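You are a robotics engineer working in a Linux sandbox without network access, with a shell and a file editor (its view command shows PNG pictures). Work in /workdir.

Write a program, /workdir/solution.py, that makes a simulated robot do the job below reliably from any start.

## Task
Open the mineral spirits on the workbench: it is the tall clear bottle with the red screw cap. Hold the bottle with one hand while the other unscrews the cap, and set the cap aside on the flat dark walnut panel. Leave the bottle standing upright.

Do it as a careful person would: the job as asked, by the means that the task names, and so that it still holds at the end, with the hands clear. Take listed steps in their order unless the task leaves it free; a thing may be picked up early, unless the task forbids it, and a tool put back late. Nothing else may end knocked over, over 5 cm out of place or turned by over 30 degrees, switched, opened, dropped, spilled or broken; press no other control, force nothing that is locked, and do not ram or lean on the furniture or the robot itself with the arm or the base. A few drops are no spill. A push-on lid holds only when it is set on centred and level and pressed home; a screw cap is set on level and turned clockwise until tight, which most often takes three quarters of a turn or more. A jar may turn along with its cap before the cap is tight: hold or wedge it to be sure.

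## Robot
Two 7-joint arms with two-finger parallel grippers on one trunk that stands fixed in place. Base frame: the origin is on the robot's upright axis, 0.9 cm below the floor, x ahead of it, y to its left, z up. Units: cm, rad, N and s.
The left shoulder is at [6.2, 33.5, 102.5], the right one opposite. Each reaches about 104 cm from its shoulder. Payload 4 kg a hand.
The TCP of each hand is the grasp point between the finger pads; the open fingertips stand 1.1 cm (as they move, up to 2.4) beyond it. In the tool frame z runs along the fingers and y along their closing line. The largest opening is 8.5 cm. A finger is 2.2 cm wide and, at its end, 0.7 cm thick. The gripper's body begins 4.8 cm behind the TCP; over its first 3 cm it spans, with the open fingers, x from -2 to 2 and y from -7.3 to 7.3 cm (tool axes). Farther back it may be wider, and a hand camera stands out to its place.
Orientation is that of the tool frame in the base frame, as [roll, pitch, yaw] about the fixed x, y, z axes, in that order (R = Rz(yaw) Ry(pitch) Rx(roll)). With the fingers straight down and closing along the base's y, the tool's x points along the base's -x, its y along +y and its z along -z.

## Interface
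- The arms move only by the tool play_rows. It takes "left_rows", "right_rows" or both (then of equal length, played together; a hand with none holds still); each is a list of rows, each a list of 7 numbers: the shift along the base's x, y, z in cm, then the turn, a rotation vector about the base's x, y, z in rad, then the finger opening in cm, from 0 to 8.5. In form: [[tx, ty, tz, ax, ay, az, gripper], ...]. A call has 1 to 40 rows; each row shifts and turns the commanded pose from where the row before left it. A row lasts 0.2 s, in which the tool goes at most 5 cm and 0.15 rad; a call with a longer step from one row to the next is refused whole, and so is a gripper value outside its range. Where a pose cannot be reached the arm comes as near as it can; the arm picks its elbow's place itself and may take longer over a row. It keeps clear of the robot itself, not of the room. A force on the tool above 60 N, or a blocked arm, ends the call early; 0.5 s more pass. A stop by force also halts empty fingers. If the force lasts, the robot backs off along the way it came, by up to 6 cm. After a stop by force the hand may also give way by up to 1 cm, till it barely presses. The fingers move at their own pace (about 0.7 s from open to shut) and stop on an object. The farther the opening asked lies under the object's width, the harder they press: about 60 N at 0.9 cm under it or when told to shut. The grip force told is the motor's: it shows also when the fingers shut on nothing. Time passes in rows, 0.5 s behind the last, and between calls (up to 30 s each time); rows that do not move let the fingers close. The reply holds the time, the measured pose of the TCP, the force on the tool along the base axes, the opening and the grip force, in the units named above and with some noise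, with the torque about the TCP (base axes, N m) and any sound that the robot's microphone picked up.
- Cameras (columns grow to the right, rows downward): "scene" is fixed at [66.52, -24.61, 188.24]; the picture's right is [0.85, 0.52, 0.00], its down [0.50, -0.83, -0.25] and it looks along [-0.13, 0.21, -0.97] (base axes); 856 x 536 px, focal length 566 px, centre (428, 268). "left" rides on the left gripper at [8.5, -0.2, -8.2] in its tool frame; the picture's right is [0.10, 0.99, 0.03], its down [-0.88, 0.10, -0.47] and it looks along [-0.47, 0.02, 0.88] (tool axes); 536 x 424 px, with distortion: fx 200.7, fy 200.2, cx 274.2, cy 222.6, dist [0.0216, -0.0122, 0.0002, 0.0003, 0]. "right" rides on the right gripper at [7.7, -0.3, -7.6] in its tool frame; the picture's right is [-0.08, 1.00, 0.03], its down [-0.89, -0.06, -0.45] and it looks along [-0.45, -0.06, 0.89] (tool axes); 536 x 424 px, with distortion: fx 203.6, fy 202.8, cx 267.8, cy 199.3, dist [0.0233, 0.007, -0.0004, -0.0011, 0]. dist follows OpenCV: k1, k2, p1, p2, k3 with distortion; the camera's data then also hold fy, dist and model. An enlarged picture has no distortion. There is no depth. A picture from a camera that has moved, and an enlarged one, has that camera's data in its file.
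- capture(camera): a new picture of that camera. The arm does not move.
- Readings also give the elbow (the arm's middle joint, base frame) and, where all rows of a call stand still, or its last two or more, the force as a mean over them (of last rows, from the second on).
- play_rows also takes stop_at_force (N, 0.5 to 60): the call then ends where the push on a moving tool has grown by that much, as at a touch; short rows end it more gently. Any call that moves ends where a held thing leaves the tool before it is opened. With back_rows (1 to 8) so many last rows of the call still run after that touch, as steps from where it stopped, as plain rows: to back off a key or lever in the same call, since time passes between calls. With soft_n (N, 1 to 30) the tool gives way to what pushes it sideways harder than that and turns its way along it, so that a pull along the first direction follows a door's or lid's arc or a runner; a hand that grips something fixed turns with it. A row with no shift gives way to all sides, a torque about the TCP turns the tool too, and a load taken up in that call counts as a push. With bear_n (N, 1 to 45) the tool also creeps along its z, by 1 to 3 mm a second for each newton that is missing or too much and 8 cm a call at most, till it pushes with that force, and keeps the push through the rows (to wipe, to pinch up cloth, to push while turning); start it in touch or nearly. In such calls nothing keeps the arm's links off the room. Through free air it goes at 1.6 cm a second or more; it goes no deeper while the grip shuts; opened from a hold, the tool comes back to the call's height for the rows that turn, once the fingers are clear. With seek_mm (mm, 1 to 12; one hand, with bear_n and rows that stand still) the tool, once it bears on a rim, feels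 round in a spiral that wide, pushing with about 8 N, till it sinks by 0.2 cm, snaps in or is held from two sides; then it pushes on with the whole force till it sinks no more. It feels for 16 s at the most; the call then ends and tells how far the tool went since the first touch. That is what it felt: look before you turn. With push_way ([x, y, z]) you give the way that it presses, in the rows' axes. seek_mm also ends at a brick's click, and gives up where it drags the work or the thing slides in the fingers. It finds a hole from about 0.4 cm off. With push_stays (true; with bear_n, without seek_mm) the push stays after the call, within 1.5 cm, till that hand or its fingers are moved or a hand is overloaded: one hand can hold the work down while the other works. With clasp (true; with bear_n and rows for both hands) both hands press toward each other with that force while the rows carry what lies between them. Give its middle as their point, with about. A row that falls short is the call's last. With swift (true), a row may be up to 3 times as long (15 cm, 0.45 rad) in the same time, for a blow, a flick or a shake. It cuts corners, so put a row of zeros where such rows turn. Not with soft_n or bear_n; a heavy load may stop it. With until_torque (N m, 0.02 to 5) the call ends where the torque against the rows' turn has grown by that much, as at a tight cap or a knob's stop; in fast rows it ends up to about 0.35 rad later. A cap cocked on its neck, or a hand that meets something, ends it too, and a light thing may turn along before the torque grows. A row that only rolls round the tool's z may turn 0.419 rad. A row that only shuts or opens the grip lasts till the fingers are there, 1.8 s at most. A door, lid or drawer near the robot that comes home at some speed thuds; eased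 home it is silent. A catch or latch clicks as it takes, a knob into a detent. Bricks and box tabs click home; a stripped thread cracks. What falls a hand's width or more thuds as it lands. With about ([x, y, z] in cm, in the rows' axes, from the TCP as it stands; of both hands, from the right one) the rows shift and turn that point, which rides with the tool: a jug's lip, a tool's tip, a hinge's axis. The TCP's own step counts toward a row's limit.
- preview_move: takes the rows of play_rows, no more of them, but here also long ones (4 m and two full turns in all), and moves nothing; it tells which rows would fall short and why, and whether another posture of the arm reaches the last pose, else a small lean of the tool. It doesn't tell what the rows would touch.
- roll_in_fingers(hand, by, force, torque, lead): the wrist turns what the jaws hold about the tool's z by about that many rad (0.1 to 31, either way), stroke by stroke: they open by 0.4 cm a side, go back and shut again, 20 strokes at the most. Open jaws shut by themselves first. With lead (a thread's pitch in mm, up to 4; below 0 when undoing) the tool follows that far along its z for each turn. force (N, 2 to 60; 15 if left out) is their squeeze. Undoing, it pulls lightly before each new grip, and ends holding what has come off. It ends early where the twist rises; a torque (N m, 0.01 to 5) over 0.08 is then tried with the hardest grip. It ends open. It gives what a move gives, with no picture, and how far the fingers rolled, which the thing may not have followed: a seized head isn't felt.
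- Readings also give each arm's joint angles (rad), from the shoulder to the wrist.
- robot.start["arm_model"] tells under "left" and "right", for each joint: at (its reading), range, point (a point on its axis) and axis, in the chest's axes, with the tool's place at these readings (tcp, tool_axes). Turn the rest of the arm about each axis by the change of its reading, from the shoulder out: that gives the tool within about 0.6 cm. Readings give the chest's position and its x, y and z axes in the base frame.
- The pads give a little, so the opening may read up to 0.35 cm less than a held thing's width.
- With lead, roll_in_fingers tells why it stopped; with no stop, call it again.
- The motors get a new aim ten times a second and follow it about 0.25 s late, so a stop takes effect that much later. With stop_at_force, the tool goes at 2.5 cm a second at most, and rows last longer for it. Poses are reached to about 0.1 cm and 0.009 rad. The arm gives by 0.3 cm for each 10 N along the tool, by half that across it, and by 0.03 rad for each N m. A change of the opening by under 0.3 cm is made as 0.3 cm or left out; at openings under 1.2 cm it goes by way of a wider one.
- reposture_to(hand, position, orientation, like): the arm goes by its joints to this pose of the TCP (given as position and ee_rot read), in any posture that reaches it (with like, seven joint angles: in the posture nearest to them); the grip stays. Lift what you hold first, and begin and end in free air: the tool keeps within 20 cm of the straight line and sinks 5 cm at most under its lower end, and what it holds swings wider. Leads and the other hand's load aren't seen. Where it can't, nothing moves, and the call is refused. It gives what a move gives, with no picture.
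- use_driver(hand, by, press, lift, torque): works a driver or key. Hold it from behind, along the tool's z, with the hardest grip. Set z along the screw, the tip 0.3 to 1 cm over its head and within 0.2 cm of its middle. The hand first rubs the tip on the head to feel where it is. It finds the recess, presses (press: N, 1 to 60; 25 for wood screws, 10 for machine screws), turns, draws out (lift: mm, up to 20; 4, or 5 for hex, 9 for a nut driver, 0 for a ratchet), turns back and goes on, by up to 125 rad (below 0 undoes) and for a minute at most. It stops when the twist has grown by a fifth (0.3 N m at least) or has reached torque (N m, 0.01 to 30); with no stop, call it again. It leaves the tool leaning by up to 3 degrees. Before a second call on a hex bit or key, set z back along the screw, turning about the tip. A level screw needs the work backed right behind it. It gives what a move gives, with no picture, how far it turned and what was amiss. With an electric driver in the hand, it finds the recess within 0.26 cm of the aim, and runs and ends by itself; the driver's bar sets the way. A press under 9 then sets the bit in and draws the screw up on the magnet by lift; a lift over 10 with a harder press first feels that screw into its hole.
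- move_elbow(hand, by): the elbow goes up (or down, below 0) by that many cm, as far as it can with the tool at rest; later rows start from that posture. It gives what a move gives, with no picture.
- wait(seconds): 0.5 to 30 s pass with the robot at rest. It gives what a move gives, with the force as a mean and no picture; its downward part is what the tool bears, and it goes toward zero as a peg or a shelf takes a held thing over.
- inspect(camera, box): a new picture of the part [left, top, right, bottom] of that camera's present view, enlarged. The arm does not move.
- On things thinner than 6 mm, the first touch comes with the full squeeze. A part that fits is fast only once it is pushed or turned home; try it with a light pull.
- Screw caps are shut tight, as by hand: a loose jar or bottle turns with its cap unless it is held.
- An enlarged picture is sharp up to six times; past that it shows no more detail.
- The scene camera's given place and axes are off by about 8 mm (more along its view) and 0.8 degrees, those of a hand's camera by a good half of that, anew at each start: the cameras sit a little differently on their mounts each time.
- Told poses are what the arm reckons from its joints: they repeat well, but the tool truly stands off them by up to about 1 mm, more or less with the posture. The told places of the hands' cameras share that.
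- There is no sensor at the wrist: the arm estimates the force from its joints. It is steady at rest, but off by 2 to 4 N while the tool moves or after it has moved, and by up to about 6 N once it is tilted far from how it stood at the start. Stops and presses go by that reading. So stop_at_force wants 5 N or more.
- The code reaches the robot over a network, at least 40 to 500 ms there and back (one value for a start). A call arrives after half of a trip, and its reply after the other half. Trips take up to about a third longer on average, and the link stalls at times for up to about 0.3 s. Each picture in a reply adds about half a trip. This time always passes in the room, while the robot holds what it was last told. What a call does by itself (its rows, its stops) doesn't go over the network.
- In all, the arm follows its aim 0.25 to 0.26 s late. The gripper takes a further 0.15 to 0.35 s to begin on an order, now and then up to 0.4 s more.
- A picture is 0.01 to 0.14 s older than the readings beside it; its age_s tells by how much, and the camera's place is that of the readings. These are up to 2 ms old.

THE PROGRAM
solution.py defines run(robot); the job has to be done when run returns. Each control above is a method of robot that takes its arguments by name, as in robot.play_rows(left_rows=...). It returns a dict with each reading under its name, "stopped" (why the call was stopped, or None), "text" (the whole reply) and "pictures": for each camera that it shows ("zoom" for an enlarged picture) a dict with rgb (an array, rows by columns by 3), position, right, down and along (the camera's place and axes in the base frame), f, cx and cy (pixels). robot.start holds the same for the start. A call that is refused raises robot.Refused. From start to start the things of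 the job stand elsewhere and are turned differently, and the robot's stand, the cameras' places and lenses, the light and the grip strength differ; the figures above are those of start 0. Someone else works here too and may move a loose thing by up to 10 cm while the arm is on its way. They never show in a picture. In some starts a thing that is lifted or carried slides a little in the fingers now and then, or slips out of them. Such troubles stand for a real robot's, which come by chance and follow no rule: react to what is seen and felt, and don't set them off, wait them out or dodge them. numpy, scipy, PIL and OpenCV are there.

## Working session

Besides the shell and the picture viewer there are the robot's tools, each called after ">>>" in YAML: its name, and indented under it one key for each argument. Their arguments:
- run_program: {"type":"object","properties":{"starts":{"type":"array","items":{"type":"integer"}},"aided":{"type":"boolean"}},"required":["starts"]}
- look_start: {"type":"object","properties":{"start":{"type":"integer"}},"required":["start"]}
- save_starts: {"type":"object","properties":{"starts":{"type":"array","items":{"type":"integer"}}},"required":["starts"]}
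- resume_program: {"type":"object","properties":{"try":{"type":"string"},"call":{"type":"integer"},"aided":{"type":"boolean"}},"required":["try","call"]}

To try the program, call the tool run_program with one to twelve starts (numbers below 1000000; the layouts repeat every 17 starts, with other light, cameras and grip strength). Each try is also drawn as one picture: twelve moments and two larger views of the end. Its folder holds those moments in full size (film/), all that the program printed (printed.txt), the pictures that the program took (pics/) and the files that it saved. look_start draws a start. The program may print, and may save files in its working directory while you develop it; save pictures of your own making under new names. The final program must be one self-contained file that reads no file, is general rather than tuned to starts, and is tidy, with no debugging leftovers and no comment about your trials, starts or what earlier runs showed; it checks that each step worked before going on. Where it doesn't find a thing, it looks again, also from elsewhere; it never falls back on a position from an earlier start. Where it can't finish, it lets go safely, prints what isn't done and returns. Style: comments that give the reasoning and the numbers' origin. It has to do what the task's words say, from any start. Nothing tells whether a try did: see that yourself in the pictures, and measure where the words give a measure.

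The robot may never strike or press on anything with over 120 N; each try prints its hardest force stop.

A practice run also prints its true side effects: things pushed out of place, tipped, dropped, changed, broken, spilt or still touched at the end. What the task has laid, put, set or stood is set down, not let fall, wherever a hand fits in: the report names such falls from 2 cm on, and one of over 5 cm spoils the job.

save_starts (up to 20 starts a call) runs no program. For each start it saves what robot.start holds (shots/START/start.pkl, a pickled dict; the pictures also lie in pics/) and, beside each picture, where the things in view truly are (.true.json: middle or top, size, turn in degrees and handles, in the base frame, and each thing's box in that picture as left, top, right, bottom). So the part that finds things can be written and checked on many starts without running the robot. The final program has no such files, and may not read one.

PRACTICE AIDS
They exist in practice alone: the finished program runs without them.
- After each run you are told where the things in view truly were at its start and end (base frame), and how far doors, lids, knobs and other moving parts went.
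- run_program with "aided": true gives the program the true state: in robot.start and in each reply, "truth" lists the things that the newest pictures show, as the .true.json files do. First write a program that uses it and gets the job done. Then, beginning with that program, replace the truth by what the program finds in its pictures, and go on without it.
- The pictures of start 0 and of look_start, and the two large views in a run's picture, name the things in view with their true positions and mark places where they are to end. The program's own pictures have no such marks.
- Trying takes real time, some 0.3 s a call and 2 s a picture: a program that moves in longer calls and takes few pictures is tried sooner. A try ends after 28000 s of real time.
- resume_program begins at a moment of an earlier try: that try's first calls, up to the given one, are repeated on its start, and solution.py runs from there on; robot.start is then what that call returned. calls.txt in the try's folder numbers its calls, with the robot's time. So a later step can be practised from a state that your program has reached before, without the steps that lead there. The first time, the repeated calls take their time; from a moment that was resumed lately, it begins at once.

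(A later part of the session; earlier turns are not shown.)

```bash
cd /workdir && cat src/b_see.py src/c_bench.py src/e_plan.py
```

```text
# -------------------------------------------------------------------- seeing

class View:
    """A picture with its camera; `mount` corrects the camera's told place and axes."""

    def __init__(self, picture, mount=np.zeros(6)):
        self.picture = picture
        self.rgb = np.asarray(picture["rgb"])
        told = np.array([picture["right"], picture["down"], picture["along"]]).T
        self.position = np.array(picture["position"]) + told @ mount[:3]
        self.axes = told @ turned(mount[3:])
        self.focal = np.array([picture["f"], picture.get("fy", picture["f"])])
        self.centre = np.array([picture["cx"], picture["cy"]])
        self.dist = np.array(picture.get("dist", np.zeros(5)))
        self.size = np.array(self.rgb.shape[1::-1])

    def distorted(self, flat):
        k1, k2, p1, p2, k3 = self.dist
        x, y = flat[..., 0], flat[..., 1]
        r2 = np.minimum(x * x + y * y, 4.0)     # the lens model ends at the picture's corners
        gain = 1 + r2 * (k1 + r2 * (k2 + r2 * k3))
        return np.stack([x * gain + 2 * p1 * x * y + p2 * (r2 + 2 * x * x),
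                         y * gain + 2 * p2 * x * y + p1 * (r2 + 2 * y * y)], -1)

    def project(self, points):
        local = (points - self.position) @ self.axes
        flat = np.clip(local[..., :2] / np.maximum(local[..., 2:], 1e-3), -5, 5)
        return self.distorted(flat) * self.focal + self.centre

    def rays(self, pixels):
        seen = (np.asarray(pixels, float) - self.centre) / self.focal
        flat = seen
        for _ in range(5):
            flat = flat + seen - self.distorted(flat)
        return unit(np.concatenate([flat, np.ones_like(flat[..., :1])], -1) @ self.axes.T)

    def shows(self, points):
        pixels = self.project(points)
        return ((pixels > 1) & (pixels < self.size - 1)).all(-1)

    def sample(self, image, points):
        """Values of `image` at a grid of points in the room."""
        pixels = (self.project(points) - 0.5).astype(np.float32)    # pixel k spans k to k + 1
        return cv2.remap(image, pixels, None, cv2.INTER_LINEAR, borderMode=cv2.BORDER_REPLICATE)

    def redness(self):
        """About 0.8 on the cap, under 0.35 on wood, under 0.55 on the pegboard."""
        red, green, blue = cv2.split(cv2.GaussianBlur(self.rgb.astype(np.float32), (0, 0), 0.7))
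        orange = np.maximum(green - blue, 0) / 2
        return (red - np.maximum(green, blue) - orange) / (red + 15)

    def log_colour(self):
        """Brightness and two colour ratios, as logarithms: light and colour cast only add."""
        red, green, blue = cv2.split(np.log(self.rgb.astype(np.float32) + 8))
        return cv2.GaussianBlur(cv2.merge([green, red - green, green - blue]), (0, 0), 1.0)


def red_spots(view):
    """Compact red patches, each as (ray through its middle, angular radius, roundness)."""
    spots = []
    outlines, _ = cv2.findContours((view.redness() > 0.45).astype(np.uint8),
                                   cv2.RETR_EXTERNAL, cv2.CHAIN_APPROX_NONE)
    for outline in outlines:
        hull = cv2.convexHull(outline)      # the hull closes the gaps that highlights leave
        if len(hull) < 5 or cv2.contourArea(hull) < 20:
            continue
        rays = view.rays(hull[:, 0] + 0.5)
        # Seen straight on, so that the wide lens does not stretch it.
        along = unit(rays.mean(0))
        across = unit(np.cross(along, view.axes[:, 1]))
        frame = np.c_[across, np.cross(along, across)]
        flat = (1000 * rays @ frame / (rays @ along)[:, None]).astype(np.float32)
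        m = cv2.moments(flat)
        if m["m00"] < 1:
            continue
        short, long = np.linalg.eigvalsh([[m["mu20"], m["mu11"]], [m["mu11"], m["mu02"]]])
        middle = along + frame @ [m["m10"], m["m01"]] / m["m00"] / 1000
        if short > 0.3 * long:
            spots.append((unit(middle), np.sqrt(m["m00"] / np.pi) / 1000, np.sqrt(short / long)))
    return spots


def slack(distance):
    """How far a ray may pass its target: the cameras are off by up to 8 mm and 0.8 degrees."""
    return 0.3 + 0.015 * distance


def crossing(sights):
    """The point nearest to the rays of these (view, spot) pairs; near views count more."""
    terms = [(np.eye(3) - np.outer(ray, ray)) / slack(CAP_RADIUS / angle) ** 2
             for _, (ray, angle, _) in sights]
    return np.linalg.lstsq(sum(terms), sum(term @ view.position for term, (view, _) in zip(terms, sights)),
                           rcond=None)[0]


def red_caps(views):
    """Tops of the round red things of a cap's size that two views or more agree on, best first."""
    sights = [(view, spot) for view in views for spot in red_spots(view)]
    found = []
    for one, other in itertools.combinations(sights, 2):
        if one[0] is other[0]:
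            continue
        point, agreeing = crossing([one, other]), {}
        for index, (view, (ray, angle, roundness)) in enumerate(sights):
            offset = point - view.position
            miss = np.linalg.norm(np.cross(offset, ray)) / slack(np.linalg.norm(offset))
            # With the band under it, a cap's outline is 2.6 to 5 cm across.
            if miss < 2.5 and 1.3 < angle * (offset @ ray) < 2.5:
                agreeing[view] = max(agreeing.get(view, (0, 0)), (roundness - 0.1 * miss, index))
        if len(agreeing) > 1:
            scores, members = zip(*agreeing.values())
            found.append((sum(scores), members))
    caps, used = [], set()
    for _, members in sorted(found, reverse=True):
        if used.isdisjoint(members):
            used.update(members)
            caps.append(crossing([sights[index] for index in members]) + UP * CAP_HEIGHT / 2)
    return caps


def outline_planes(view, middle):
    """Outward normals of the planes through the camera that touch the red patch at `middle`.

    They come from the local slope of the outline, so a red thing behind the cap
    spoils only its own stretch of it.
    """
    redness = cv2.GaussianBlur(view.redness(), (0, 0), 1.2)
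    pixel = view.project(middle)
    reach = 2.0 * view.focal[0] / ((middle - view.position) @ view.axes[:, 2])
    rows, columns = np.indices(redness.shape)
    core = (np.hypot(columns - pixel[0], rows - pixel[1]) < reach) & (redness > 0.45)
    if core.sum() < 0.5 * reach ** 2:
        return None
    patches, _ = ndimage.label(redness > 0.66 * np.median(redness[core]))
    patch = patches == np.bincount(patches[core & (patches > 0)]).argmax()
    outline = max(cv2.findContours(patch.astype(np.uint8), cv2.RETR_EXTERNAL,
                                   cv2.CHAIN_APPROX_NONE)[0], key=len)[:, 0].astype(float)
    outline = ndimage.gaussian_filter1d(outline, len(outline) / 120, axis=0, mode="wrap") + 0.5
    rays = view.rays(outline[np.linspace(0, len(outline), 90, endpoint=False).astype(int)])
    normals = unit(np.cross(rays, np.roll(rays, 1, axis=0)))
    return -normals * np.sign(normals @ rays.mean(0))[:, None]


def touch_error(normals, origin, top, radius):
    """How far an upright cap pokes through each of these planes (cm)."""
    rounding = 0.1 * radius     # of its upper edge
    return (normals @ (top - origin) + (radius - rounding) * np.hypot(*normals[:, :2].T)
            + rounding * (1 - normals[:, 2]))


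def fit_cap(sights, top, radius, free):
    """Fits the cap's top and radius, and a further camera correction, to (view, planes) pairs.

    `free` tells how far top (3), radius and correction (6) may stray from what is given.
    Only the sides and the top count: below the cap a red band blurs its end.
    Returns them with the worst view's median error.
    """
    sights = [(view, planes[planes[:, 2] > -0.03]) for view, planes in sights]
    given, free = np.r_[top, radius, np.zeros(6)], np.asarray(free)

    def errors(scaled):
        x = given + scaled * free
        return [touch_error(planes @ (view.axes @ turned(x[7:]) @ view.axes.T).T,
                            view.position + view.axes @ x[4:7], x[:3], x[3])
                for view, planes in sights]

    scaled = np.zeros(10)
    for tolerance in (1.0, 0.3, 0.1, 0.05):     # stray stretches of outline fade out step by step
        weights = [1 / np.sqrt(len(e) * (1 + (e / tolerance) ** 4)) for e in errors(scaled)]
        # A view as a whole is good to about 0.3 mm, as the told poses are.
        scaled = least_squares(lambda s: np.r_[np.concatenate(
            [e * w for e, w in zip(errors(s), weights)]) / 0.03, s], scaled).x
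    x = given + scaled * free
    return x[:3], x[3], x[4:], max(np.median(np.abs(e)) for e in errors(scaled))


def alike(before, after):
    """Whether two strips of the bottle's wall, in 1 mm pixels, show the same print within 5 mm."""
    match = cv2.matchTemplate(after, before[5:-5, 5:-5], cv2.TM_CCOEFF_NORMED).max()
    LOG("alike", match)
    return match > 0.7


def plan_grid(height, cell=CELL):
    """Points of a level plane over all that the arms reach ahead of the robot."""
    xs, ys = np.meshgrid(np.arange(40, 130, cell), np.arange(-60, 60, cell), indexing="ij")
    return np.dstack([xs, ys, np.full(xs.shape, height)])


def bench_height(views, top):
    """The level, a bottle's height under its top, at which the views' textures agree best."""
    images = [view.log_colour() * np.float32([1, 3, 2]) for view in views]

    def agreement(height):
        grid, plans = plan_grid(height, 1.0), []
        for view, image in zip(views, images):
            plan = view.sample(image, grid)
            plan = cv2.GaussianBlur(plan, (0, 0), 0.8) - cv2.GaussianBlur(plan, (0, 0), 2.5)
            contrast = np.sqrt(cv2.GaussianBlur((plan * plan).sum(-1), (0, 0), 3.0) + 0.001)
            plans.append(plan * (view.shows(grid) / contrast)[..., None])
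        return sum((a * b).sum() for a, b in itertools.combinations(plans, 2))

    return max(top[2] - np.arange(17.0, 34.0, 0.5), key=agreement)


def wood_plan(view, height):
    """Plan of the bench: its colours less those of the bare top there, and where it is wood."""
    grid = plan_grid(height)
    plan, shown = view.sample(view.log_colour(), grid), view.shows(grid)
    # The top is the one large bright yellowish surface; floor and walls are grey.
    warmth = plan @ [0.3, 1.0, 1.0]
    plan = off = plan - np.median(plan[shown & (warmth > np.percentile(warmth[shown], 65))], axis=0)
    x, y = (grid[..., 0] - 80) / 40, grid[..., 1] / 40
    terms = np.dstack([np.ones_like(x), x, y, x * x, x * y, y * y])
    grain = np.array([0.12, 0.03, 0.05])
    for spread in (2.0, 1.5, 1.0):      # the light changes smoothly over it, and not by much
        bare = shown & (np.abs(off) < spread * grain).all(-1)
        light = terms @ np.linalg.lstsq(terms[bare], plan[bare], rcond=None)[0]
        off = plan - np.clip(light, -grain * [3, 1, 1], grain)
    wood = shown & ((off > [-0.7, -0.06, -0.13]) & (off < [0.25, 0.25, 0.2])).all(-1)
    return off, wood


class Panel:
    """An oblong on the bench: its middle, the way it lies, and its half length and width."""

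    def __init__(self, middle, angle, length):
        self.middle, self.axes = middle, turned(UP * angle)[:2, :2]
        self.half = np.array([1.0, 0.54]) * length      # such a board is about half as wide as long

    def outside(self, points):
        """How far these points lie beyond its edge, as seen from above (below 0: over it)."""
        return (np.abs((points[..., :2] - self.middle[:2]) @ self.axes) - self.half).max(-1)

    def point(self, along, across=0.0):
        """The point at these shares of the way from its middle to its edges."""
        return self.middle + np.r_[self.axes @ (self.half * [along, across]), 0.0]


def find_panel(views, bench, last=None):
    """The walnut panel, or None: the oblong of wood darker and redder than the top all round it.

    Without the `last` sight of it, two views must agree. Near that sight one is
    enough, so an arm may then block the others.
    """
    grid = plan_grid(bench + 1.0)
    walnut, woods, shown = 0.0, 0, 0
    for view in views:
        off, wood = wood_plan(view, bench + 1.0)
        walnut = walnut + wood * np.clip(np.minimum(-off[..., 0] / 0.08, off[..., 1] / 0.04), 0, 1)
        woods, shown = woods + wood, shown + view.shows(grid)
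    walnut = (walnut / (np.maximum(woods, 1) if last else np.maximum(shown, 2))).astype(np.float32)
    possible = apart(grid, last.middle) < 12.0 if last else True    # things move by 10 cm at most
    window = np.dstack(np.mgrid[-50:51, -50:51]) * CELL
    best, panel = 0.35, None
    for angle, length in itertools.product(np.arange(0, np.pi, np.pi / 36),
                                           [last.half[0]] if last else range(11, 17)):
        outside = Panel(np.zeros(3), angle, length).outside(window)
        inner, rim = outside < 0, (outside > 0) & (outside < 3.5)
        score = possible * cv2.filter2D(walnut, -1, inner / inner.sum() - rim / rim.sum(),
                                        borderType=cv2.BORDER_CONSTANT)
        if score.max() > best:
            best = score.max()
            panel = Panel(grid[np.unravel_index(score.argmax(), score.shape)], angle, length)
    LOG("panel", best, panel and panel.middle, panel and panel.half, IM=walnut)
    return panel


def clutter(views, bench, tallest):
    """Points that fill what stands on the bench: past them no camera sees its wood."""
    grid = plan_grid(bench)
    woods = [ndimage.binary_opening(wood & (off[..., 2] > -0.08), iterations=2)
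             for off, wood in (wood_plan(view, bench) for view in views)]
    patches, _ = ndimage.label(sum(woods) > 1)
    top = np.argwhere(patches == np.bincount(patches[patches > 0], minlength=2).argmax())
    hull = cv2.convexHull(top[:, ::-1].astype(np.int32))
    inside = cv2.fillConvexPoly(np.zeros(patches.shape, np.uint8), hull, 1)
    standing = grid[ndimage.binary_erosion(inside, iterations=6)]       # the edges are unsure
    points = []
    for height in np.arange(bench + 2.0, tallest, 1.5):
        standing[:, 2] = height
        for view, wood in zip(views, woods):
            rays = standing - view.position
            cells = (view.position + rays * (bench - view.position[2]) / rays[:, 2:] - grid[0, 0]) / CELL
            standing = standing[ndimage.map_coordinates(wood, cells[:, :2].T, order=0) == 0]
        points.append(standing.copy())
    return np.vstack(points)


# ------------------------------------------------------------------ planning

# The hand as balls (x, y, z in tool axes, radius): fingers, knuckles, palm,
# the box under it, the cameras on it and the wrist.
HAND_BALLS = np.array(
    [[0, y * side, z, r] for side in (-1, 1) for y, z, r in ((5, -0.5, 1.7), (5.2, -3.5, 2), (5, -6.5, 2.6))]
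    + [[0, 0, -9, 4.2], [-3, 0, -12, 3.5], [7.5, 0, -10, 3.5], [6, -2, -16.5, 3.2], [6, 2, -16.5, 3.2]]
    + [[0, 0, z, 5] for z in range(-15, -36, -5)])
STAND_OFF = 13.0        # from the bottle's axis, where the holding hand comes down
CLEAR = 129.0           # a level hand at this height passes over a bottle on a high bench
HOVER = 5.0             # over the panel, where feeling for it begins: pictures tell its height to 3 cm
ENOUGH_ROOM = 4.0       # covers what the carved clutter misses of a thing


def room(arm, poses, obstacles):
    """The least gap between hand or forearm at these poses and a tree of points."""
    hand = np.array([place + HAND_BALLS[:, :3] @ rot.T for place, rot in poses])
    wrist = hand[:, -2:-1]
    forearm = wrist + (arm.shoulder - wrist) * np.c_[0.1:0.55:0.1]      # at its lowest: stretched
    gaps = obstacles.query(np.hstack([hand, forearm]), distance_upper_bound=10.0)[0]
    return min((gaps - np.r_[HAND_BALLS[:, 3], [5.0] * 5]).min(), ENOUGH_ROOM)


def bottle_shell(top, bench):
    """Points on the widest bottle that the hand could take, with its shoulder and neck."""
    return cKDTree([[*top[:2], z] + heading(angle) * np.interp(top[2] - z, [3, 7], [2, WIDE / 2])
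                    for z in np.linspace(bench, top[2], 18) for angle in np.arange(0, 6.2, 0.4)])


def cap_grip(top, azimuth, pitch):
    """The pose in which the pads' ends hold the upper 1.8 cm of the cap, clear of what is below.

    Shut on a cap, the pads' lowest corners stand 2.2 cm beyond the TCP and 1.1 cm under it.
    """
    rot = hand_axes(azimuth, pitch)
    return top + 0.3 * heading(azimuth) - 1.8 * UP - rot @ [-1.1, 0.0, 2.2], rot


def look_pose(top, azimuth, pitch, roll=0.0, distance=10.0):
    """A pose that points the fingers at the cap, which their camera then sees between them."""
    rot = hand_axes(azimuth, pitch, roll)
    return top - distance * rot[:, 2], rot


def above(arm, place, rot):
    """The pose at the clear height over this one; a stretched arm has to draw back for it."""
    for back in range(0, 60, 2):
        high = np.r_[place[:2] - back * rot[:2, 2], CLEAR]
        if arm.reaches(high, rot):
            break
    return high, rot


def plan_hold(arm, top, bench, obstacles):
    """A level grip on the bottle's straight part, from the side away from the other arm."""
    place = np.r_[top[:2], bench + 0.45 * (top[2] - bench)]
    liked, options = arm.azimuth_to(top) + 0.4, []
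    for azimuth in np.arange(0.0, 1.55, 0.05):
        rot = hand_axes(azimuth, 0.05)
        way = [(place - back * heading(azimuth), rot) for back in np.linspace(0, STAND_OFF, 5)]
        # Coming down, the arm is folded most at the shoulder's level.
        if arm.reaches(*way[0]) and arm.reaches(np.r_[way[-1][0][:2], arm.shoulder[2]], rot):
            options.append((room(arm, way, obstacles) - 3.0 * abs(azimuth - liked), azimuth))
    if not options:
        raise Failed("the bottle is out of the holding hand's reach")
    return place, max(options)[1]


def plan_strokes(arm, top, limit, obstacles):
    """Pitch of the turning hand, and the azimuths between which it swings round the cap.

    The cap is too far and too high for a grip from above. A pitch of 0.6 keeps the
    hand over the other one and later over the panel; a far bottle allows only less.
    """
    options = []
    for pitch in np.arange(0.6, 0.05, -0.05):
        azimuths = [azimuth for azimuth in arm.azimuth_to(top) + np.arange(-0.7, 0.71, 0.05)
                    if azimuth < limit and arm.reaches(*cap_grip(top + 4.0 * UP, azimuth, pitch))]
        gaps = [room(arm, [cap_grip(top, azimuth, pitch)], obstacles) for azimuth in azimuths]
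        for i, j in itertools.combinations(range(len(azimuths)), 2):
            first, last = azimuths[i], azimuths[j]
            if 0.2 < last - first < 0.91:
                aside = abs((first + last) / 2 - arm.azimuth_to(top))
                options.append((np.log(last - first) + 2.0 * pitch - 0.3 * aside
                                + 0.3 * min(2.0, *gaps[i:j + 1]), pitch, first, last))
    if not options:
        raise Failed("the cap is out of the turning hand's reach")
    return max(options)[1:]


def plan_carry(arm, pose, goals, bottle, others):
    """Poses that take the hand from `pose` to one of `goals`, which come with their costs.

    The way may rise first, and sinks once the hand is past the bottle. At its end
    the hand has a pitch of 0.5 or more, so that its underside clears the panel.
    """
    place, fingers = pose[0], pose[1][:, 2]
    azimuth, pitch = np.arctan2(fingers[1], fingers[0]), -np.arcsin(fingers[2])
    best, best_way = -np.inf, None
    for rise, (goal, cost), turn, end_pitch, level in itertools.product(
            sorted({0, max(0, int(bottle.maxes[2] + 4.0 - place[2]))}), goals,
            (0.0, 0.15, 0.3, 0.5, 0.7, -0.15, -0.3), {max(pitch, 0.5), max(pitch - 0.1, 0.5)},
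            (0.0, 0.3, 0.6, 0.9)):
        score = -cost - 2.0 * abs(turn) - 4.0 * abs(end_pitch - pitch) - level - 0.05 * rise
        if score + 1.5 * ENOUGH_ROOM <= best:
            continue
        way = [(place + height * UP, pose[1]) for height in range(0, rise, 2)]
        start = place + rise * UP
        for share in np.linspace(0, 1, 31)[1:]:
            across, down = min(share / (1 - level / 2), 1.0), np.interp(share, [level / 2, 1], [0, 1])
            way.append((start + (goal - start) * [across, across, down],
                        hand_axes(azimuth + (arm.azimuth_to(goal) + turn - azimuth) * across,
                                  pitch + (end_pitch - pitch) * across)))
        if all(arm.reaches(*step) for step in way[3:]):     # where it starts is given
            gap = room(arm, way[3:], bottle)
            score += gap + 0.5 * room(arm, way[3:], others)
            if gap > 1.0 and score > best:
                best, best_way = score, way
    if best_way is None:
        raise Failed("there is no free way to the panel")
    return best_way


def plan_pick(arms, top, goal, bottle, others):
    """The hand, its azimuth and its pitch to take up a loose cap that is to go to `goal`.

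    A flatter hand reaches farther; below a pitch of 0.36 its underside meets the bench.
    """
    options = []
    for (hand, arm), pitch, turn in itertools.product(arms.items(), (0.36, 0.5, 0.7, 0.9, 1.1),
                                                      np.arange(-0.9, 0.91, 0.15)):
        azimuth = arm.azimuth_to(top) + turn
        grips = [cap_grip(top + height * UP, azimuth, pitch) for height in (0.0, 3.0)]
        poses = grips + [look_pose(top, azimuth, max(pitch, 0.6), roll) for roll in (-0.7, 0.7)]
        if all(arm.reaches(*pose) for pose in grips) and room(arm, poses, bottle) > 0.5:
            end = goal, hand_axes(arm.azimuth_to(goal), max(pitch, 0.5))
            delivers = arm.reaches(*end) and room(arm, [end], bottle) > 1.0
            score = room(arm, poses, bottle) + 0.5 * room(arm, poses, others) + pitch - 2.0 * abs(turn)
            options.append((delivers, score, hand, azimuth, pitch))
    if not options:
        raise Failed("the cap lies where no hand can take it")
    return max(options)[2:]
```

```bash
cd /workdir && cat dev/log.py dev/ed.py dev/sum.sh dev/lg.sh dev/p_head.py dev/p_stroke.py dev/show.py; ls; ls tries 2>/dev/null | tail -20; ls dev
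```

```text
# ---- development logging
_S={}
def _fmt(a):
    if isinstance(a,(float,np.floating)): return f"{a:.2f}"
    if isinstance(a,(list,tuple,np.ndarray)): return "["+" ".join(_fmt(x) for x in a)+"]"
    return str(a)
def LOG(*a,**k):
    if a[0]=='wall': cv2.imwrite(f"wall{_S['n']:03d}.png",k['IM'][::-1,:,::-1]);return
    _S['f'].write("## "+" ".join(_fmt(x) for x in a)+"\n");_S['f'].flush()
class _Proxy:
    def __init__(s,r): s._r=r;s.start=r.start;s.Refused=r.Refused
    def __getattr__(s,n):
        fn=getattr(s._r,n)
        def call(**k):
            f=_S['f'];h='left' if 'left_rows' in k else 'right' if 'right_rows' in k else k.get('hand')
            _S['n']+=1
            try: r=fn(**k)
            except s._r.Refused as e:
                f.write(f"{_S['n']} {n} {h} REFUSED {e}\n");f.flush();raise
            t=f"{_S['n']} {r.get('clock',0):.1f} {n[:4]} {h or k.get('camera')}"
            if h:
                t+=f" n{len(k.get(h+'_rows',[]))} p{_fmt(r[h+'_position'])} q{np.round(r[h+'_joint angles'],1).tolist()}".replace(',','')
                for g in HANDS: t+=f" |{g[0]} F{np.round(r[g+'_ft_force']).astype(int).tolist()} Tz{r[g+'_torque'][2]:.2f} o{r[g+'_opening']:.2f}/{r[g+'_finger_force']:.0f}".replace(',','')
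            for x in r.get('truth',[]):
                if x['name'] in('lid','mineral spirits'): t+=f" {x['name'][:3]}{x['centre']} y{x['yaw']:.0f} t{x['tilt']}".replace(',','')
            if r.get('stopped'): t+=" STOP "+str(r['stopped'])
            for l in r['text'].split('\n'):
                if any(w in l for w in('heard','reach','short','near','clear')): t+=" TXT "+l[:200]
            f.write(t+"\n");f.flush();return r
        return call
_run=run
def run(robot):
    _S['f']=open('log.txt','w');_S['n']=0
    _run(_Proxy(robot))
def edit(p,*pairs):
    p='/workdir/src/'+p;s=open(p).read()
    for a,b in pairs:
        assert s.count(a)==1,(p,a,s.count(a))
        s=s.replace(a,b)
    open(p,'w').write(s)
def between(p,a,b,new):
    p='/workdir/src/'+p;s=open(p).read();i=s.index(a);j=s.index(b,i) if b else len(s);open(p,'w').write(s[:i]+new+s[j:])
#!/bin/bash
for d in $(ls -d /workdir/runs/$1_* | sort -t t -k3 -n); do echo -n "$(basename $d): "; grep -h '##\|REFUSED\|STOP\|TXT' $d/log.txt | grep -v '^[13] [0-9.]* play\|## check \[-\?0.0[0-4] -\?0.0[0-4]\|stroke None\|## held\|## let go\|## left it\|## open\|lift None\|carried None\|as much as was asked' | sed -E 's/ n[0-9]+ p\[.*(STOP|TXT)/ \1/; s/## //' | cut -c1-${2:-130} | tr '\n' ';'; cat $d/printed.txt | tail -2; echo; done
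#!/bin/bash
# lg.sh RUNDIR FROM TO
awk -v a=$2 -v b=$3 '$1+0==a{p=1} $1+0>b{p=0} p' /workdir/runs/$1/log.txt | grep -v " capt \| insp " | sed -E 's/ q\[[^]]*\]//; s/ Tz-?[0-9.]+//g; s/play //; s/stopped in //' | cut -c1-${4:-200}

def run(robot):
    _S['f']=open('log.txt','w');_S['n']=0
    r=robot.wait(seconds=.5)
    class R(Rig):
        def __init__(s):
            s.robot=_Proxy(robot);s.readings=dict(r);s.aim={h:s.pose(h) for h in HANDS};s.asked={'left':1.9,'right':6.9}
    rig=R();top=np.array([96.05,-1.3,114.84])
    def grip(t): return cap_grip(top+UP*LEAD*(4+t),-.76+t,.25)
    def show(tag,goal,t0):
        T={x['name']:x for x in rig.readings['truth']};b=T['mineral spirits'];l=T['lid']
        print(tag,round(rig.readings['clock']-t0,1),np.round(rig.pose('left')[0]-goal[0],2),np.round(turn_between(goal[1],rig.pose('left')[1]),3),b['centre'],b['yaw'],b['tilt'],l['yaw'],l['centre'][2],'rel',(l['yaw']-b['yaw'])%360,np.round(rig.readings['left_ft_force']),round(rig.readings['left_torque'][2],2),rig.squeeze('right'))

def run(robot):
    _S['f']=open('log.txt','w');_S['n']=0
    r=robot.wait(seconds=.5)
    class R(Rig):
        def __init__(s):
            s.robot=_Proxy(robot);s.readings=dict(r);s.aim={h:s.pose(h) for h in HANDS};s.asked={'left':1.9,'right':6.9}
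    rig=R();top=np.array([96.05,-1.3,114.84])
    def grip(t): return cap_grip(top+UP*LEAD*(4+t),-.76+t,.25)
    def show(tag,goal,t0):
        T={x['name']:x for x in rig.readings['truth']};b=T['mineral spirits'];l=T['lid']
        print(tag,round(rig.readings['clock']-t0,1),np.round(rig.pose('left')[0]-goal[0],2),np.round(turn_between(goal[1],rig.pose('left')[1]),3),b['centre'],b['yaw'],b['tilt'],l['yaw'],l['centre'][2],'rel',(l['yaw']-b['yaw'])%360,np.round(rig.readings['left_ft_force']),round(rig.readings['left_torque'][2],2),rig.squeeze('right'))
    p0,r0=rig.aim['left'];off=p0-grip(0)[0]
    def go(t,z):
        t0=rig.readings['clock'];g=(grip(t)[0]+off+z*UP,grip(t)[1]);w=rig.follow('left',rig.line('left',*g,step=.2));show(f'{t} {z} {w}',g,t0)
    go(0,0);go(0,.2);go(0,.5);go(0,0);go(.1,0);go(.2,0);go(.2,.2);go(.2,.5);go(.3,.5);go(.3,1.)
import sys,cv2,glob,os
sys.path.insert(0,'/workdir/dev')
from mont import mont
cols=int(sys.argv[1]);sc=float(sys.argv[2]);ims=[]
for f in sys.argv[3:]:
    im=cv2.imread(f)[...,::-1].copy();p=f.split('/');cv2.putText(im,(p[1] if len(p)>2 else '')+' '+p[-1][:-4],(4,16),0,.55,(255,255,0),2);ims.append(im)
mont(ims,cols,'/workdir/pics/v.png',sc)
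dev
old
pics
runs
shots
solution.py
src
start0
build.sh
common.py
data.py
ed.py
kin.py
lg.sh
log.py
mont.py
p_flat.py
p_head.py
p_stroke.py
p_turn.py
probe_base.py
show.py
sq.py
sum.sh
t_bench.py
t_cap.py
t_col.py
t_lay.py
t_mv.py
t_pan2.py
t_panel.py
t_red.py
t_stress.py
```

```bash
cd /workdir && ls runs | tail -12; cat runs/035*/printed.txt; cat runs/034*/printed.txt; dev/sum.sh 033
```

```text
031_start117
031_start118
032_start105
033_start105
033_start109
033_start111
033_start112
033_start113
033_start118
033_start2
034_start113
035_start113
0 0 None 0.9 [0. 0. 0.] [ 0.001 -0.001 -0.005] [96.0, -1.4, 102.0] 145.0 0 83.0 114.0 rel 298.0 [ 6. -0.  1.] -0.41 8.5
0 0.2 None 1.1 [ 0.02 -0.01 -0.2 ] [ 0.002  0.001 -0.005] [96.0, -1.4, 102.0] 145.0 0 83.0 114.0 rel 298.0 [ 6. -0. -2.] -0.43 8.7
0 0.5 None 1.1 [-0.01 -0.06  0.03] [ 0.001 -0.002 -0.007] [96.0, -1.4, 102.0] 146.0 0 83.0 114.5 rel 297.0 [ 5. -0.  1.] -0.43 8.1
0 0 None 1.5 [ 0.01  0.01 -0.01] [-0.002  0.002 -0.006] [96.0, -1.4, 102.0] 147.0 0 84.0 114.0 rel 297.0 [4. 0. 2.] -0.4 7.7
0.1 0 None 1.1 [-0.07 -0.07  0.04] [-0.002  0.001 -0.02 ] [95.9, -1.4, 102.0] 148.0 1 88.0 114.0 rel 300.0 [ 4. -1.  1.] -0.78 7.7
0.2 0 None 2.4 [-0.22 -0.22  0.06] [ 0.001  0.007 -0.021] [95.7, -1.5, 102.0] 154.0 1 94.0 114.0 rel 300.0 [ 1. -1.  0.] -0.86 9.0
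0.2 0.2 None 1.1 [-0.19 -0.24 -0.13] [-0.001  0.009 -0.021] [95.7, -1.5, 102.0] 154.0 1 94.0 114.0 rel 300.0 [ 1. -2. -1.] -0.79 9.1
0.2 0.5 None 1.2 [-0.16 -0.33 -0.41] [-0.001  0.011 -0.019] [95.7, -1.5, 102.0] 153.0 1 94.0 114.0 rel 301.0 [ 2. -2. -3.] -0.75 8.6
0.3 0.5 None 1.1 [-0.    0.01  0.06] [ 0.003 -0.004  0.002] [95.7, -1.3, 102.0] 152.0 1 101.0 114.5 rel 309.0 [ 5. -2.  1.] -0.04 9.0
0.3 1.0 None 1.3 [ 0.03 -0.06  0.01] [ 0.004 -0.002  0.002] [95.7, -1.4, 102.0] 152.0 1 101.0 115.0 rel 309.0 [ 5. -2. -0.] -0.17 9.5
9 None 5.8 [-0.38 -0.77  0.23] [-0.014  0.016 -0.031] [95.2, -2.4, 102.1] -173.0 3 128.0 114.1 [0.74 0.95 0.53] 8.1
9 None 2.7 [-0.37 -0.67  0.14] [-0.024  0.011 -0.006] [95.3, -2.2, 102.0] -175.0 2 83.0 114.0 [ 0.02 -0.91  0.5 ] 7.5
9 None 3.0 [-0.04 -0.18  0.33] [-0.001 -0.009 -0.001] [95.3, -2.0, 102.1] -176.0 5 129.0 114.2 [0.75 1.   0.52] 6.5
9 None 2.7 [-0.29 -0.53  0.19] [-0.024  0.005 -0.001] [95.4, -2.1, 102.0] -176.0 2 84.0 114.0 [ 0.02 -0.9   0.5 ] 6.4
9 None 2.8 [-0.05 -0.1   0.32] [-0.007 -0.008 -0.002] [95.3, -1.9, 102.1] -177.0 4 130.0 114.2 [0.75 1.02 0.52] 5.7
9 None 2.7 [-0.2  -0.5   0.15] [-0.029 -0.003 -0.005] [95.4, -2.1, 102.1] -177.0 2 84.0 114.0 [ 0.01 -0.93  0.51] 6.3
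20 None 4.7 [-0.06 -0.18  0.28] [-0.002 -0.007 -0.003] [95.4, -1.9, 102.1] -178.0 3 129.0 114.1 [0.77 1.17 0.52] 5.8
20 None 4.8 [-0.13 -0.5   0.18] [-0.032 -0.    -0.003] [95.4, -2.1, 102.1] -178.0 3 84.0 114.0 [ 0.02 -0.87  0.51] 6.7
20 None 4.8 [-0.   -0.12  0.18] [-0.004 -0.009 -0.005] [95.4, -1.9, 102.1] -178.0 4 129.0 114.1 [0.77 1.17 0.52] 6.4
20 None 4.8 [-0.05 -0.23  0.26] [-0.012 -0.009  0.003] [95.4, -1.9, 102.1] -178.0 3 84.0 114.2 [ 0.02 -0.86  0.5 ] 6.6
20 None 6.0 [ 0.02 -0.37  0.14] [-0.012 -0.008 -0.021] [95.3, -2.0, 102.1] -172.0 4 128.0 114.1 [0.78 1.18 0.55] 8.9
20 None 4.7 [-0.17 -0.61  0.08] [-0.033  0.004 -0.   ] [95.4, -1.8, 102.1] -173.0 3 83.0 114.0 [ 0.03 -0.8   0.5 ] 8.4
one None 0.9 [-0.15 -0.6   0.07] [-0.033  0.003 -0.005] [95.4, -1.8, 102.1] -173.0 3 89.0 114.0 [ 0.05 -0.71  0.64] 8.0
one None 0.9 [-0.14 -0.51  0.08] [-0.032  0.001 -0.002] [95.4, -1.8, 102.1] -173.0 3 95.0 114.0 [ 0.11 -0.54  0.73] 7.9
one None 1.0 [-0.12 -0.43  0.12] [-0.033  0.001  0.002] [95.4, -1.7, 102.1] -173.0 3 101.0 114.0 [ 0.23 -0.28  0.79] 7.3
one None 1.1 [-0.07 -0.39  0.12] [-0.036 -0.001 -0.002] [95.4, -1.7, 102.1] -173.0 3 107.0 114.0 [0.38 0.04 0.81] 7.5
one None 1.0 [-0.07 -0.36  0.14] [-0.034 -0.003  0.   ] [95.4, -1.7, 102.1] -173.0 3 113.0 114.1 [0.56 0.41 0.8 ] 7.4
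one None 1.0 [-0.05 -0.39  0.15] [-0.033 -0.004 -0.003] [95.4, -1.7, 102.1] -173.0 3 118.0 114.1 [0.67 0.68 0.76] 7.8
one None 1.1 [-0.02 -0.    0.27] [ 0.001 -0.    -0.002] [95.3, -1.6, 102.1] -173.0 4 124.0 114.2 [0.74 0.93 0.66] 9.0
one None 1.0 [0.03 0.02 0.25] [-0. -0. -0.] [95.3, -1.6, 102.1] -173.0 4 130.0 114.2 [0.75 1.1  0.5 ] 8.5
033_start2: panel 0.67 [75.00 -17.50 93.44] [15.00 8.10];survey [94.88 10.71 117.94] 92.44 [];fit [94.99 10.34 118.55] [0.34 -0.31 0.48] 1.66 0.02;check [0.04 0.08 0.00] 0.01;plan 0.35 -0.70 0.20;alike 0.94;alike 0.90;alike 0.91;alike 0.92;alike 0.93;alike 0.92;alike 1.00;panel 0.72 [75.50 -17.50 93.44] [15.00 8.10];touch 97.35;touch 97.35;loose [[74.60 -16.30 97.60]];panel 0.67 [75.00 -18.00 93.44] [15.00 8.10];edge -8.00;Done: the bottle is open and its cap lies on the walnut panel.

033_start105: panel 0.63 [78.00 -30.50 92.41] [15.00 8.10];survey [90.75 5.54 116.41] 91.41 [];fit [90.22 5.53 116.39] [-0.16 -0.04 -0.03] 1.69 0.02;check [0.02 0.05 0.00] 0.02;plan 0.50 -0.76 0.14;alike 0.97;alike 0.98;alike 0.98;alike 0.98;alike 0.98;alike 0.98;alike 0.99;panel 0.67 [78.50 -30.50 92.41] [15.00 8.10];touch 95.56;touch 95.57;loose [[78.08 -30.45 96.07]];panel 0.63 [78.00 -30.50 92.41] [15.00 8.10];edge -8.00;Done: the bottle is open and its cap lies on the walnut panel.

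033_start109: panel 0.64 [78.00 -31.00 84.96] [15.00 8.10];survey [88.58 0.10 108.46] 83.96 [];fit [88.59 0.00 109.46] [0.26 -0.13 1.14] 1.54 0.02;check [0.17 -0.02 0.00] 0.01;plan 0.60 -0.83 0.07;alike 0.98;alike 0.95;alike 0.98;alike 0.98;alike 0.98;alike 0.99;alike 1.00;panel 0.69 [78.00 -31.50 84.96] [15.00 8.10];touch 90.15;touch 90.14;loose [[78.44 -32.03 88.34]];panel 0.64 [78.50 -31.50 84.96] [15.00 8.10];edge -7.78;Done: the bottle is open and its cap lies on the walnut panel.

033_start111: panel 0.65 [72.00 -17.50 83.37] [13.00 7.02];survey [64.64 6.29 104.87] 82.37 [];fit [64.34 6.08 104.40] [-0.13 -0.11 -0.29] 1.47 0.05;check [0.12 0.00 0.00] 0.01;plan 0.60 -0.88 0.02;alike 0.97;alike 0.98;alike 0.97;alike 0.95;alike 0.98;alike 0.96;alike 0.95;panel 0.67 [71.50 -18.00 83.37] [13.00 7.02];touch 85.63;touch 85.65;loose [[71.87 -17.42 86.19]];panel 0.67 [72.00 -17.50 83.37] [13.00 7.02];edge -6.96;Done: the bottle is open and its cap lies on the walnut panel.

033_start112: panel 0.61 [72.00 -18.50 83.65] [13.00 7.02];survey [84.72 11.14 105.15] 82.65 [];fit [84.26 10.64 105.03] [-0.25 -0.22 -0.33] 1.58 0.02;check [-0.13 0.12 0.00] 0.01;plan 0.60 -0.73 0.17;alike 0.98;alike 0.98;alike 0.98;alike 0.96;alike 0.97;alike 0.98;alike 1.00;panel 0.62 [73.00 -18.50 83.65] [13.00 7.02];touch 85.91;touch 85.91;loose [[72.74 -18.42 86.41]];panel 0.62 [72.50 -18.00 83.65] [13.00 7.02];edge -6.85;Done: the bottle is open and its cap lies on the walnut panel.

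033_start113: panel 0.65 [76.00 -5.50 88.41] [15.00 8.10];survey [96.92 -1.52 113.41] 87.41 [];fit [96.01 -1.33 114.84] [0.04 0.20 0.91] 1.57 0.02;check [0.04 0.07 0.00] 0.01;plan 0.25 -0.76 0.04;alike 0.99;alike 0.99;alike 0.98;alike 0.99;alike 0.99;77 130.6 play left STOP stopped in row 9 (right hand): the held thing left the tool; the commanded pose is now the measured one;alike 0.32;80 134.3 play left TXT left hand out of reach, approached as far as the arm can: row 1 (row 1: the arm is stretched; short by 0.0 ;alike 0.66;alike 0.95;alike 0.95;alike 0.98;panel 0.70 [76.50 -4.50 88.41] [15.00 8.10];touch 94.24;touch 94.23;loose [[77.89 -4.06 92.49]];panel 0.68 [76.50 -5.50 88.41] [15.00 8.10];edge -6.48;The bottle turned with its cap: holding it harder.
Done: the bottle is open and its cap lies on the walnut panel.

033_start118: panel 0.66 [75.00 -25.00 93.49] [16.00 8.64];survey [88.89 1.31 117.49] 92.49 [];fit [88.99 1.30 117.81] [0.15 -0.01 0.30] 1.70 0.04;38 77.8 play right STOP stopped in row 1 (right hand): the held thing left the tool; the commanded pose is now the measured one;39 79.0 play right STOP stopped in row 1 (right hand): the held thing left the tool; the commanded pose is now the measured one;41 82.8 play right STOP stopped in row 1 (right hand): the held thing left the tool; the commanded pose is now the measured one;check [0.14 0.26 0.00] 0.01;plan 0.45 -0.81 0.09;alike 0.98;alike 0.98;alike 0.96;alike 0.99;alike 0.95;alike 0.99;alike 1.00;panel 0.70 [74.50 -24.50 93.49] [16.00 8.64];touch 96.66;touch 96.65;loose [[74.32 -24.20 96.47]];panel 0.65 [74.00 -24.50 93.49] [16.00 8.64];edge -8.25;Done: the bottle is open and its cap lies on the walnut panel.
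```

```bash
cd /workdir && cat > dev/rel.py <<'EOF'
import sys,re,glob
for d in sorted(glob.glob(f'/workdir/runs/{sys.argv[1]}*')):
    print(d.split('/')[-1]);on=False
    for l in open(d+'/log.txt'):
        if l.startswith('## plan'): on=True
        if l.startswith('## let go'): on=False
        if not on: continue
        if l.startswith('##'): 
            if len(sys.argv)>2: print('   ',l.strip()[:100])
            continue
        m=re.match(r'(\d+) ([\d.]+) play (\w+) n(\d+) p\[(.*?)\].*?\|l F\[(.*?)\] Tz(\S+) o(\S+) \|r F\[(.*?)\] Tz(\S+) o(\S+)',l)
        b=re.search(r'min\[(.*?)\] y(\S+) t(\S+)',l);c=re.search(r'lid\[(.*?)\] y(\S+) t(\S+)',l)
        if m and b and c:
            print(' ',m[1],m[3][0],'n'+m[4],'z',m[5].split()[2],'F',m[6],'T',m[7],m[8],'| R',m[9],m[11],'| b',b[1],b[2],b[3],'lid z',c[1].split()[2],'rel',(float(c[2])-float(b[2]))%360, 'STOP' if 'STOP' in l else '')
EOF
python3 dev/rel.py 033_start2 | tail -22; python3 dev/rel.py 033_start109 | tail -22;  python3 dev/rel.py 033_start113 | sed -n 15,32p
```

```text
  53 l n1 z 118.71 F -1 0 -1 T -0.43 5.85/0 | R -4 2 -1 7.31/10 | b 95.2 10.6 105.3 -85 0 lid z 117.5 rel 131.0 
  54 l n9 z 118.67 F 0 -1 -2 T -0.09 5.85/0 | R -3 2 -1 7.31/10 | b 95.2 10.6 105.3 -85 0 lid z 117.5 rel 131.0 
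  55 l n1 z 118.72 F 1 0 0 T -0.15 3.64/70 | R -4 1 -1 7.31/9 | b 95.2 10.5 105.3 -85 0 lid z 117.5 rel 130.0 
  57 l n10 z 118.81 F 0 0 0 T -0.20 3.64/70 | R -4 2 -1 7.28/8 | b 95.1 10.6 105.3 -85 0 lid z 117.6 rel 182.0 
  59 l n1 z 118.73 F 0 1 0 T -0.31 5.81/0 | R -3 1 -1 7.28/8 | b 95.2 10.5 105.3 -85 0 lid z 117.6 rel 181.0 
  60 l n9 z 118.73 F 0 -2 0 T -0.33 5.81/0 | R -2 1 -1 7.28/8 | b 95.2 10.6 105.3 -85 0 lid z 117.6 rel 181.0 
  61 l n1 z 118.83 F 1 0 1 T -0.32 3.64/70 | R -3 1 -1 7.28/8 | b 95.2 10.5 105.3 -85 0 lid z 117.6 rel 179.0 
  63 l n10 z 118.93 F 1 0 1 T -0.19 3.64/70 | R -3 2 -1 7.28/8 | b 95.2 10.6 105.3 -86 0 lid z 117.6 rel 231.0 
  65 l n1 z 118.89 F 0 0 0 T -0.22 5.81/0 | R -2 2 -2 7.28/8 | b 95.3 10.5 105.3 -86 0 lid z 117.6 rel 230.0 
  66 l n9 z 118.92 F 0 -2 -1 T -0.30 5.81/0 | R -2 1 -2 7.28/8 | b 95.2 10.6 105.3 -86 0 lid z 117.6 rel 230.0 
  67 l n1 z 118.96 F 0 0 2 T -0.22 3.64/70 | R -3 1 -1 7.28/8 | b 95.2 10.5 105.3 -86 0 lid z 117.6 rel 229.0 
  69 l n10 z 119.04 F 0 -1 1 T -0.02 3.64/70 | R -4 3 -1 7.28/7 | b 95.2 10.6 105.3 -86 0 lid z 117.7 rel 281.0 
  71 l n1 z 118.92 F -1 0 0 T -0.37 5.81/0 | R -2 3 -1 7.28/7 | b 95.3 10.5 105.3 -86 0 lid z 117.7 rel 286.0 
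  72 l n9 z 118.94 F 0 -1 0 T -0.28 5.81/0 | R -3 2 -1 7.28/8 | b 95.2 10.6 105.3 -86 0 lid z 117.7 rel 286.0 
  73 l n1 z 119.11 F 1 1 1 T -0.36 3.64/70 | R -4 2 -1 7.28/8 | b 95.2 10.5 105.3 -86 0 lid z 117.7 rel 285.0 
  75 l n10 z 119.14 F 2 -2 2 T -0.21 3.64/69 | R -3 3 0 7.28/8 | b 95.2 10.6 105.3 -86 0 lid z 117.7 rel 336.0 
  77 l n1 z 119.02 F -1 0 -2 T -0.25 5.81/0 | R -4 2 -1 7.28/7 | b 95.2 10.6 105.3 -86 0 lid z 117.7 rel 336.0 
  78 l n5 z 119.08 F -1 0 0 T -0.26 5.81/0 | R -4 1 -1 7.28/7 | b 95.2 10.6 105.3 -86 0 lid z 117.7 rel 336.0 
  79 l n1 z 119.09 F -1 0 0 T -0.30 3.60/27 | R -4 1 -1 7.28/7 | b 95.2 10.6 105.3 -86 0 lid z 117.7 rel 336.0 
  81 l n17 z 123.10 F 0 0 0 T -0.30 3.60/27 | R -4 1 -1 7.28/7 | b 95.2 10.6 105.3 -86 0 lid z 121.7 rel 336.0 
  83 r n1 z 104.24 F 0 0 0 T -0.33 3.60/27 | R -3 1 -1 8.53/0 | b 95.6 10.5 105.3 -96 1 lid z 121.7 rel 346.0 
  84 r n17 z 104.23 F 0 0 0 T -0.30 3.60/27 | R -2 3 -1 8.53/0 | b 95.3 10.5 105.3 -96 0 lid z 121.7 rel 346.0 
  55 l n1 z 110.09 F -4 1 0 T -0.44 5.85/0 | R -4 1 2 6.89/7 | b 88.8 0.0 97.4 -6 0 lid z 108.5 rel 138.0 
  56 l n9 z 110.14 F -4 1 1 T 0.07 5.85/0 | R -5 1 2 6.89/8 | b 88.8 0.0 97.4 -6 0 lid z 108.5 rel 138.0 
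  57 l n1 z 110.08 F -4 2 1 T 0.14 3.32/82 | R -5 0 2 6.89/7 | b 88.8 -0.1 97.4 -6 0 lid z 108.5 rel 138.0 
  59 l n10 z 110.14 F -3 1 0 T -0.74 3.32/82 | R -4 1 3 6.89/8 | b 88.8 0.0 97.4 -5 0 lid z 108.6 rel 188.0 
  61 l n1 z 110.16 F -3 1 0 T -0.55 5.85/0 | R -3 0 3 6.83/7 | b 88.8 0.0 97.4 -5 0 lid z 108.6 rel 189.0 
  62 l n9 z 110.22 F -5 0 1 T 0.21 5.85/0 | R -3 0 3 6.89/7 | b 88.8 0.0 97.4 -5 0 lid z 108.6 rel 189.0 
  63 l n1 z 110.25 F -4 1 3 T 0.15 3.32/82 | R -3 0 3 6.89/7 | b 88.8 -0.1 97.4 -6 0 lid z 108.6 rel 190.0 
  65 l n10 z 110.32 F -2 2 2 T -0.49 3.32/81 | R -3 0 2 6.89/8 | b 88.8 0.0 97.4 -5 0 lid z 108.6 rel 240.0 
  67 l n1 z 110.30 F -2 2 1 T -0.46 5.85/0 | R -3 0 2 6.89/8 | b 88.8 0.0 97.4 -5 0 lid z 108.6 rel 240.0 
  68 l n9 z 110.31 F -5 1 1 T 0.23 5.85/0 | R -4 0 2 6.83/7 | b 88.8 -0.1 97.4 -5 0 lid z 108.6 rel 240.0 
  69 l n1 z 110.32 F -3 2 2 T 0.08 3.28/82 | R -3 1 3 6.83/7 | b 88.8 -0.1 97.4 -5 0 lid z 108.6 rel 240.0 
  71 l n10 z 110.38 F -1 2 0 T -0.40 3.28/82 | R -3 1 4 6.83/7 | b 88.8 0.0 97.4 -5 0 lid z 108.7 rel 291.0 
  73 l n1 z 110.37 F -1 2 0 T -0.39 5.85/0 | R -2 1 4 6.89/7 | b 88.8 -0.1 97.4 -5 0 lid z 108.6 rel 291.0 
  74 l n9 z 110.40 F -4 2 1 T 0.05 5.85/0 | R -4 1 4 6.83/7 | b 88.8 -0.1 97.4 -5 0 lid z 108.6 rel 291.0 
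  75 l n1 z 110.39 F -3 2 1 T 0.03 3.28/82 | R -3 1 3 6.89/7 | b 88.8 -0.1 97.4 -5 0 lid z 108.7 rel 291.0 
  77 l n10 z 110.45 F -2 2 -1 T -0.61 3.28/82 | R -4 1 3 6.83/7 | b 88.8 0.0 97.4 -5 0 lid z 108.7 rel 343.0 
  79 l n1 z 110.44 F -2 2 -1 T -0.63 5.85/0 | R -3 1 3 6.83/7 | b 88.8 0.0 97.4 -5 0 lid z 108.6 rel 343.0 
  80 l n5 z 110.18 F -4 0 0 T -0.18 5.85/0 | R -3 2 3 6.83/7 | b 88.8 0.0 97.4 -5 0 lid z 108.6 rel 343.0 
  81 l n1 z 110.16 F -3 -1 3 T -0.13 3.28/39 | R -2 2 3 6.83/8 | b 88.8 -0.1 97.4 -5 0 lid z 108.7 rel 342.0 
  83 l n17 z 114.23 F -4 0 0 T -0.25 3.28/39 | R -2 2 3 6.83/7 | b 88.8 -0.1 97.4 -5 0 lid z 112.8 rel 343.0 
  85 r n1 z 95.40 F -4 0 0 T -0.26 3.28/38 | R -3 0 2 8.52/0 | b 88.8 -0.1 97.4 -5 0 lid z 112.8 rel 343.0 
  86 r n17 z 95.40 F -4 0 0 T -0.25 3.28/39 | R -4 1 5 8.52/0 | b 88.8 -0.1 97.4 -5 0 lid z 112.8 rel 343.0 
  62 l n8 z 114.80 F 6 0 0 T -0.56 5.81/0 | R 0 1 0 6.98/9 | b 96.0 -1.4 102.0 145 0 lid z 113.9 rel 207.0 
  63 l n1 z 114.82 F 6 1 0 T -0.58 3.51/81 | R 1 2 0 6.98/9 | b 96.0 -1.4 102.0 145 0 lid z 113.9 rel 207.0 
  65 l n9 z 114.93 F 5 -3 1 T 0.32 3.51/81 | R 2 4 0 6.98/9 | b 96.0 -1.4 102.0 145 0 lid z 114.0 rel 253.0 
  67 l n1 z 114.94 F 5 -2 1 T 0.32 5.81/0 | R 2 3 0 6.98/8 | b 96.0 -1.4 102.0 145 0 lid z 114.0 rel 253.0 
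  68 l n8 z 114.91 F 4 0 1 T -0.36 5.81/0 | R 2 3 -1 6.98/9 | b 96.0 -1.4 102.0 145 0 lid z 114.0 rel 253.0 
  69 l n1 z 114.80 F 4 1 -1 T -0.35 3.51/81 | R 3 3 -1 6.98/9 | b 96.1 -1.4 102.0 145 0 lid z 114.0 rel 253.0 
  71 l n9 z 114.85 F 3 -3 0 T 0.55 3.47/81 | R 3 4 0 6.98/8 | b 96.1 -1.4 102.0 145 0 lid z 114.0 rel 299.0 
  73 l n1 z 115.01 F 3 -4 1 T 0.58 5.77/0 | R 3 4 -1 6.98/9 | b 96.0 -1.4 102.0 145 0 lid z 114.0 rel 299.0 
  74 l n8 z 115.09 F 5 -2 0 T -0.37 5.77/0 | R 2 3 -1 6.98/9 | b 96.0 -1.4 102.0 145 0 lid z 114.0 rel 299.0 
  75 l n1 z 115.02 F 6 0 1 T -0.43 3.51/81 | R 1 3 -1 6.98/8 | b 96.0 -1.4 102.0 145 0 lid z 114.0 rel 298.0 
  77 l n9 z 115.18 F 3 -1 1 T 0.01 3.51/81 | R 2 2 1 7.06/10 | b 95.1 -2.2 102.0 -175 2 lid z 114.1 rel 301.0 STOP
  78 l n1 z 115.17 F -5 -4 2 T -0.51 3.51/81 | R 11 4 1 6.98/9 | b 95.3 -2.2 102.0 -174 2 lid z 114.1 rel 301.0 
  80 l n1 z 115.19 F 3 -2 1 T 0.25 5.77/0 | R 1 3 0 6.98/10 | b 95.2 -2.2 102.0 -175 2 lid z 114.0 rel 301.0 
  81 l n1 z 114.83 F 3 -4 2 T 0.23 5.81/2 | R 4 5 -1 6.98/8 | b 95.3 -2.1 102.1 -175 2 lid z 114.1 rel 301.0 
  82 l n8 z 114.40 F 4 -3 -1 T -0.49 5.81/1 | R 4 7 -1 6.98/8 | b 95.3 -2.0 102.1 -176 3 lid z 114.0 rel 224.0 
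  83 r n1 z 99.87 F 4 -2 -2 T -0.43 5.77/0 | R 4 7 -1 6.79/16 | b 95.4 -2.1 102.1 -176 3 lid z 114.0 rel 221.0 
  85 l n1 z 114.83 F 2 -2 1 T -0.48 3.63/81 | R 6 8 1 6.79/15 | b 95.6 -2.0 102.2 -177 7 lid z 114.0 rel 227.0 
  87 l n9 z 114.95 F 0 -5 0 T 0.32 3.59/80 | R 6 7 1 6.75/14 | b 95.6 -1.8 102.2 -178 9 lid z 114.1 rel 276.0 
```

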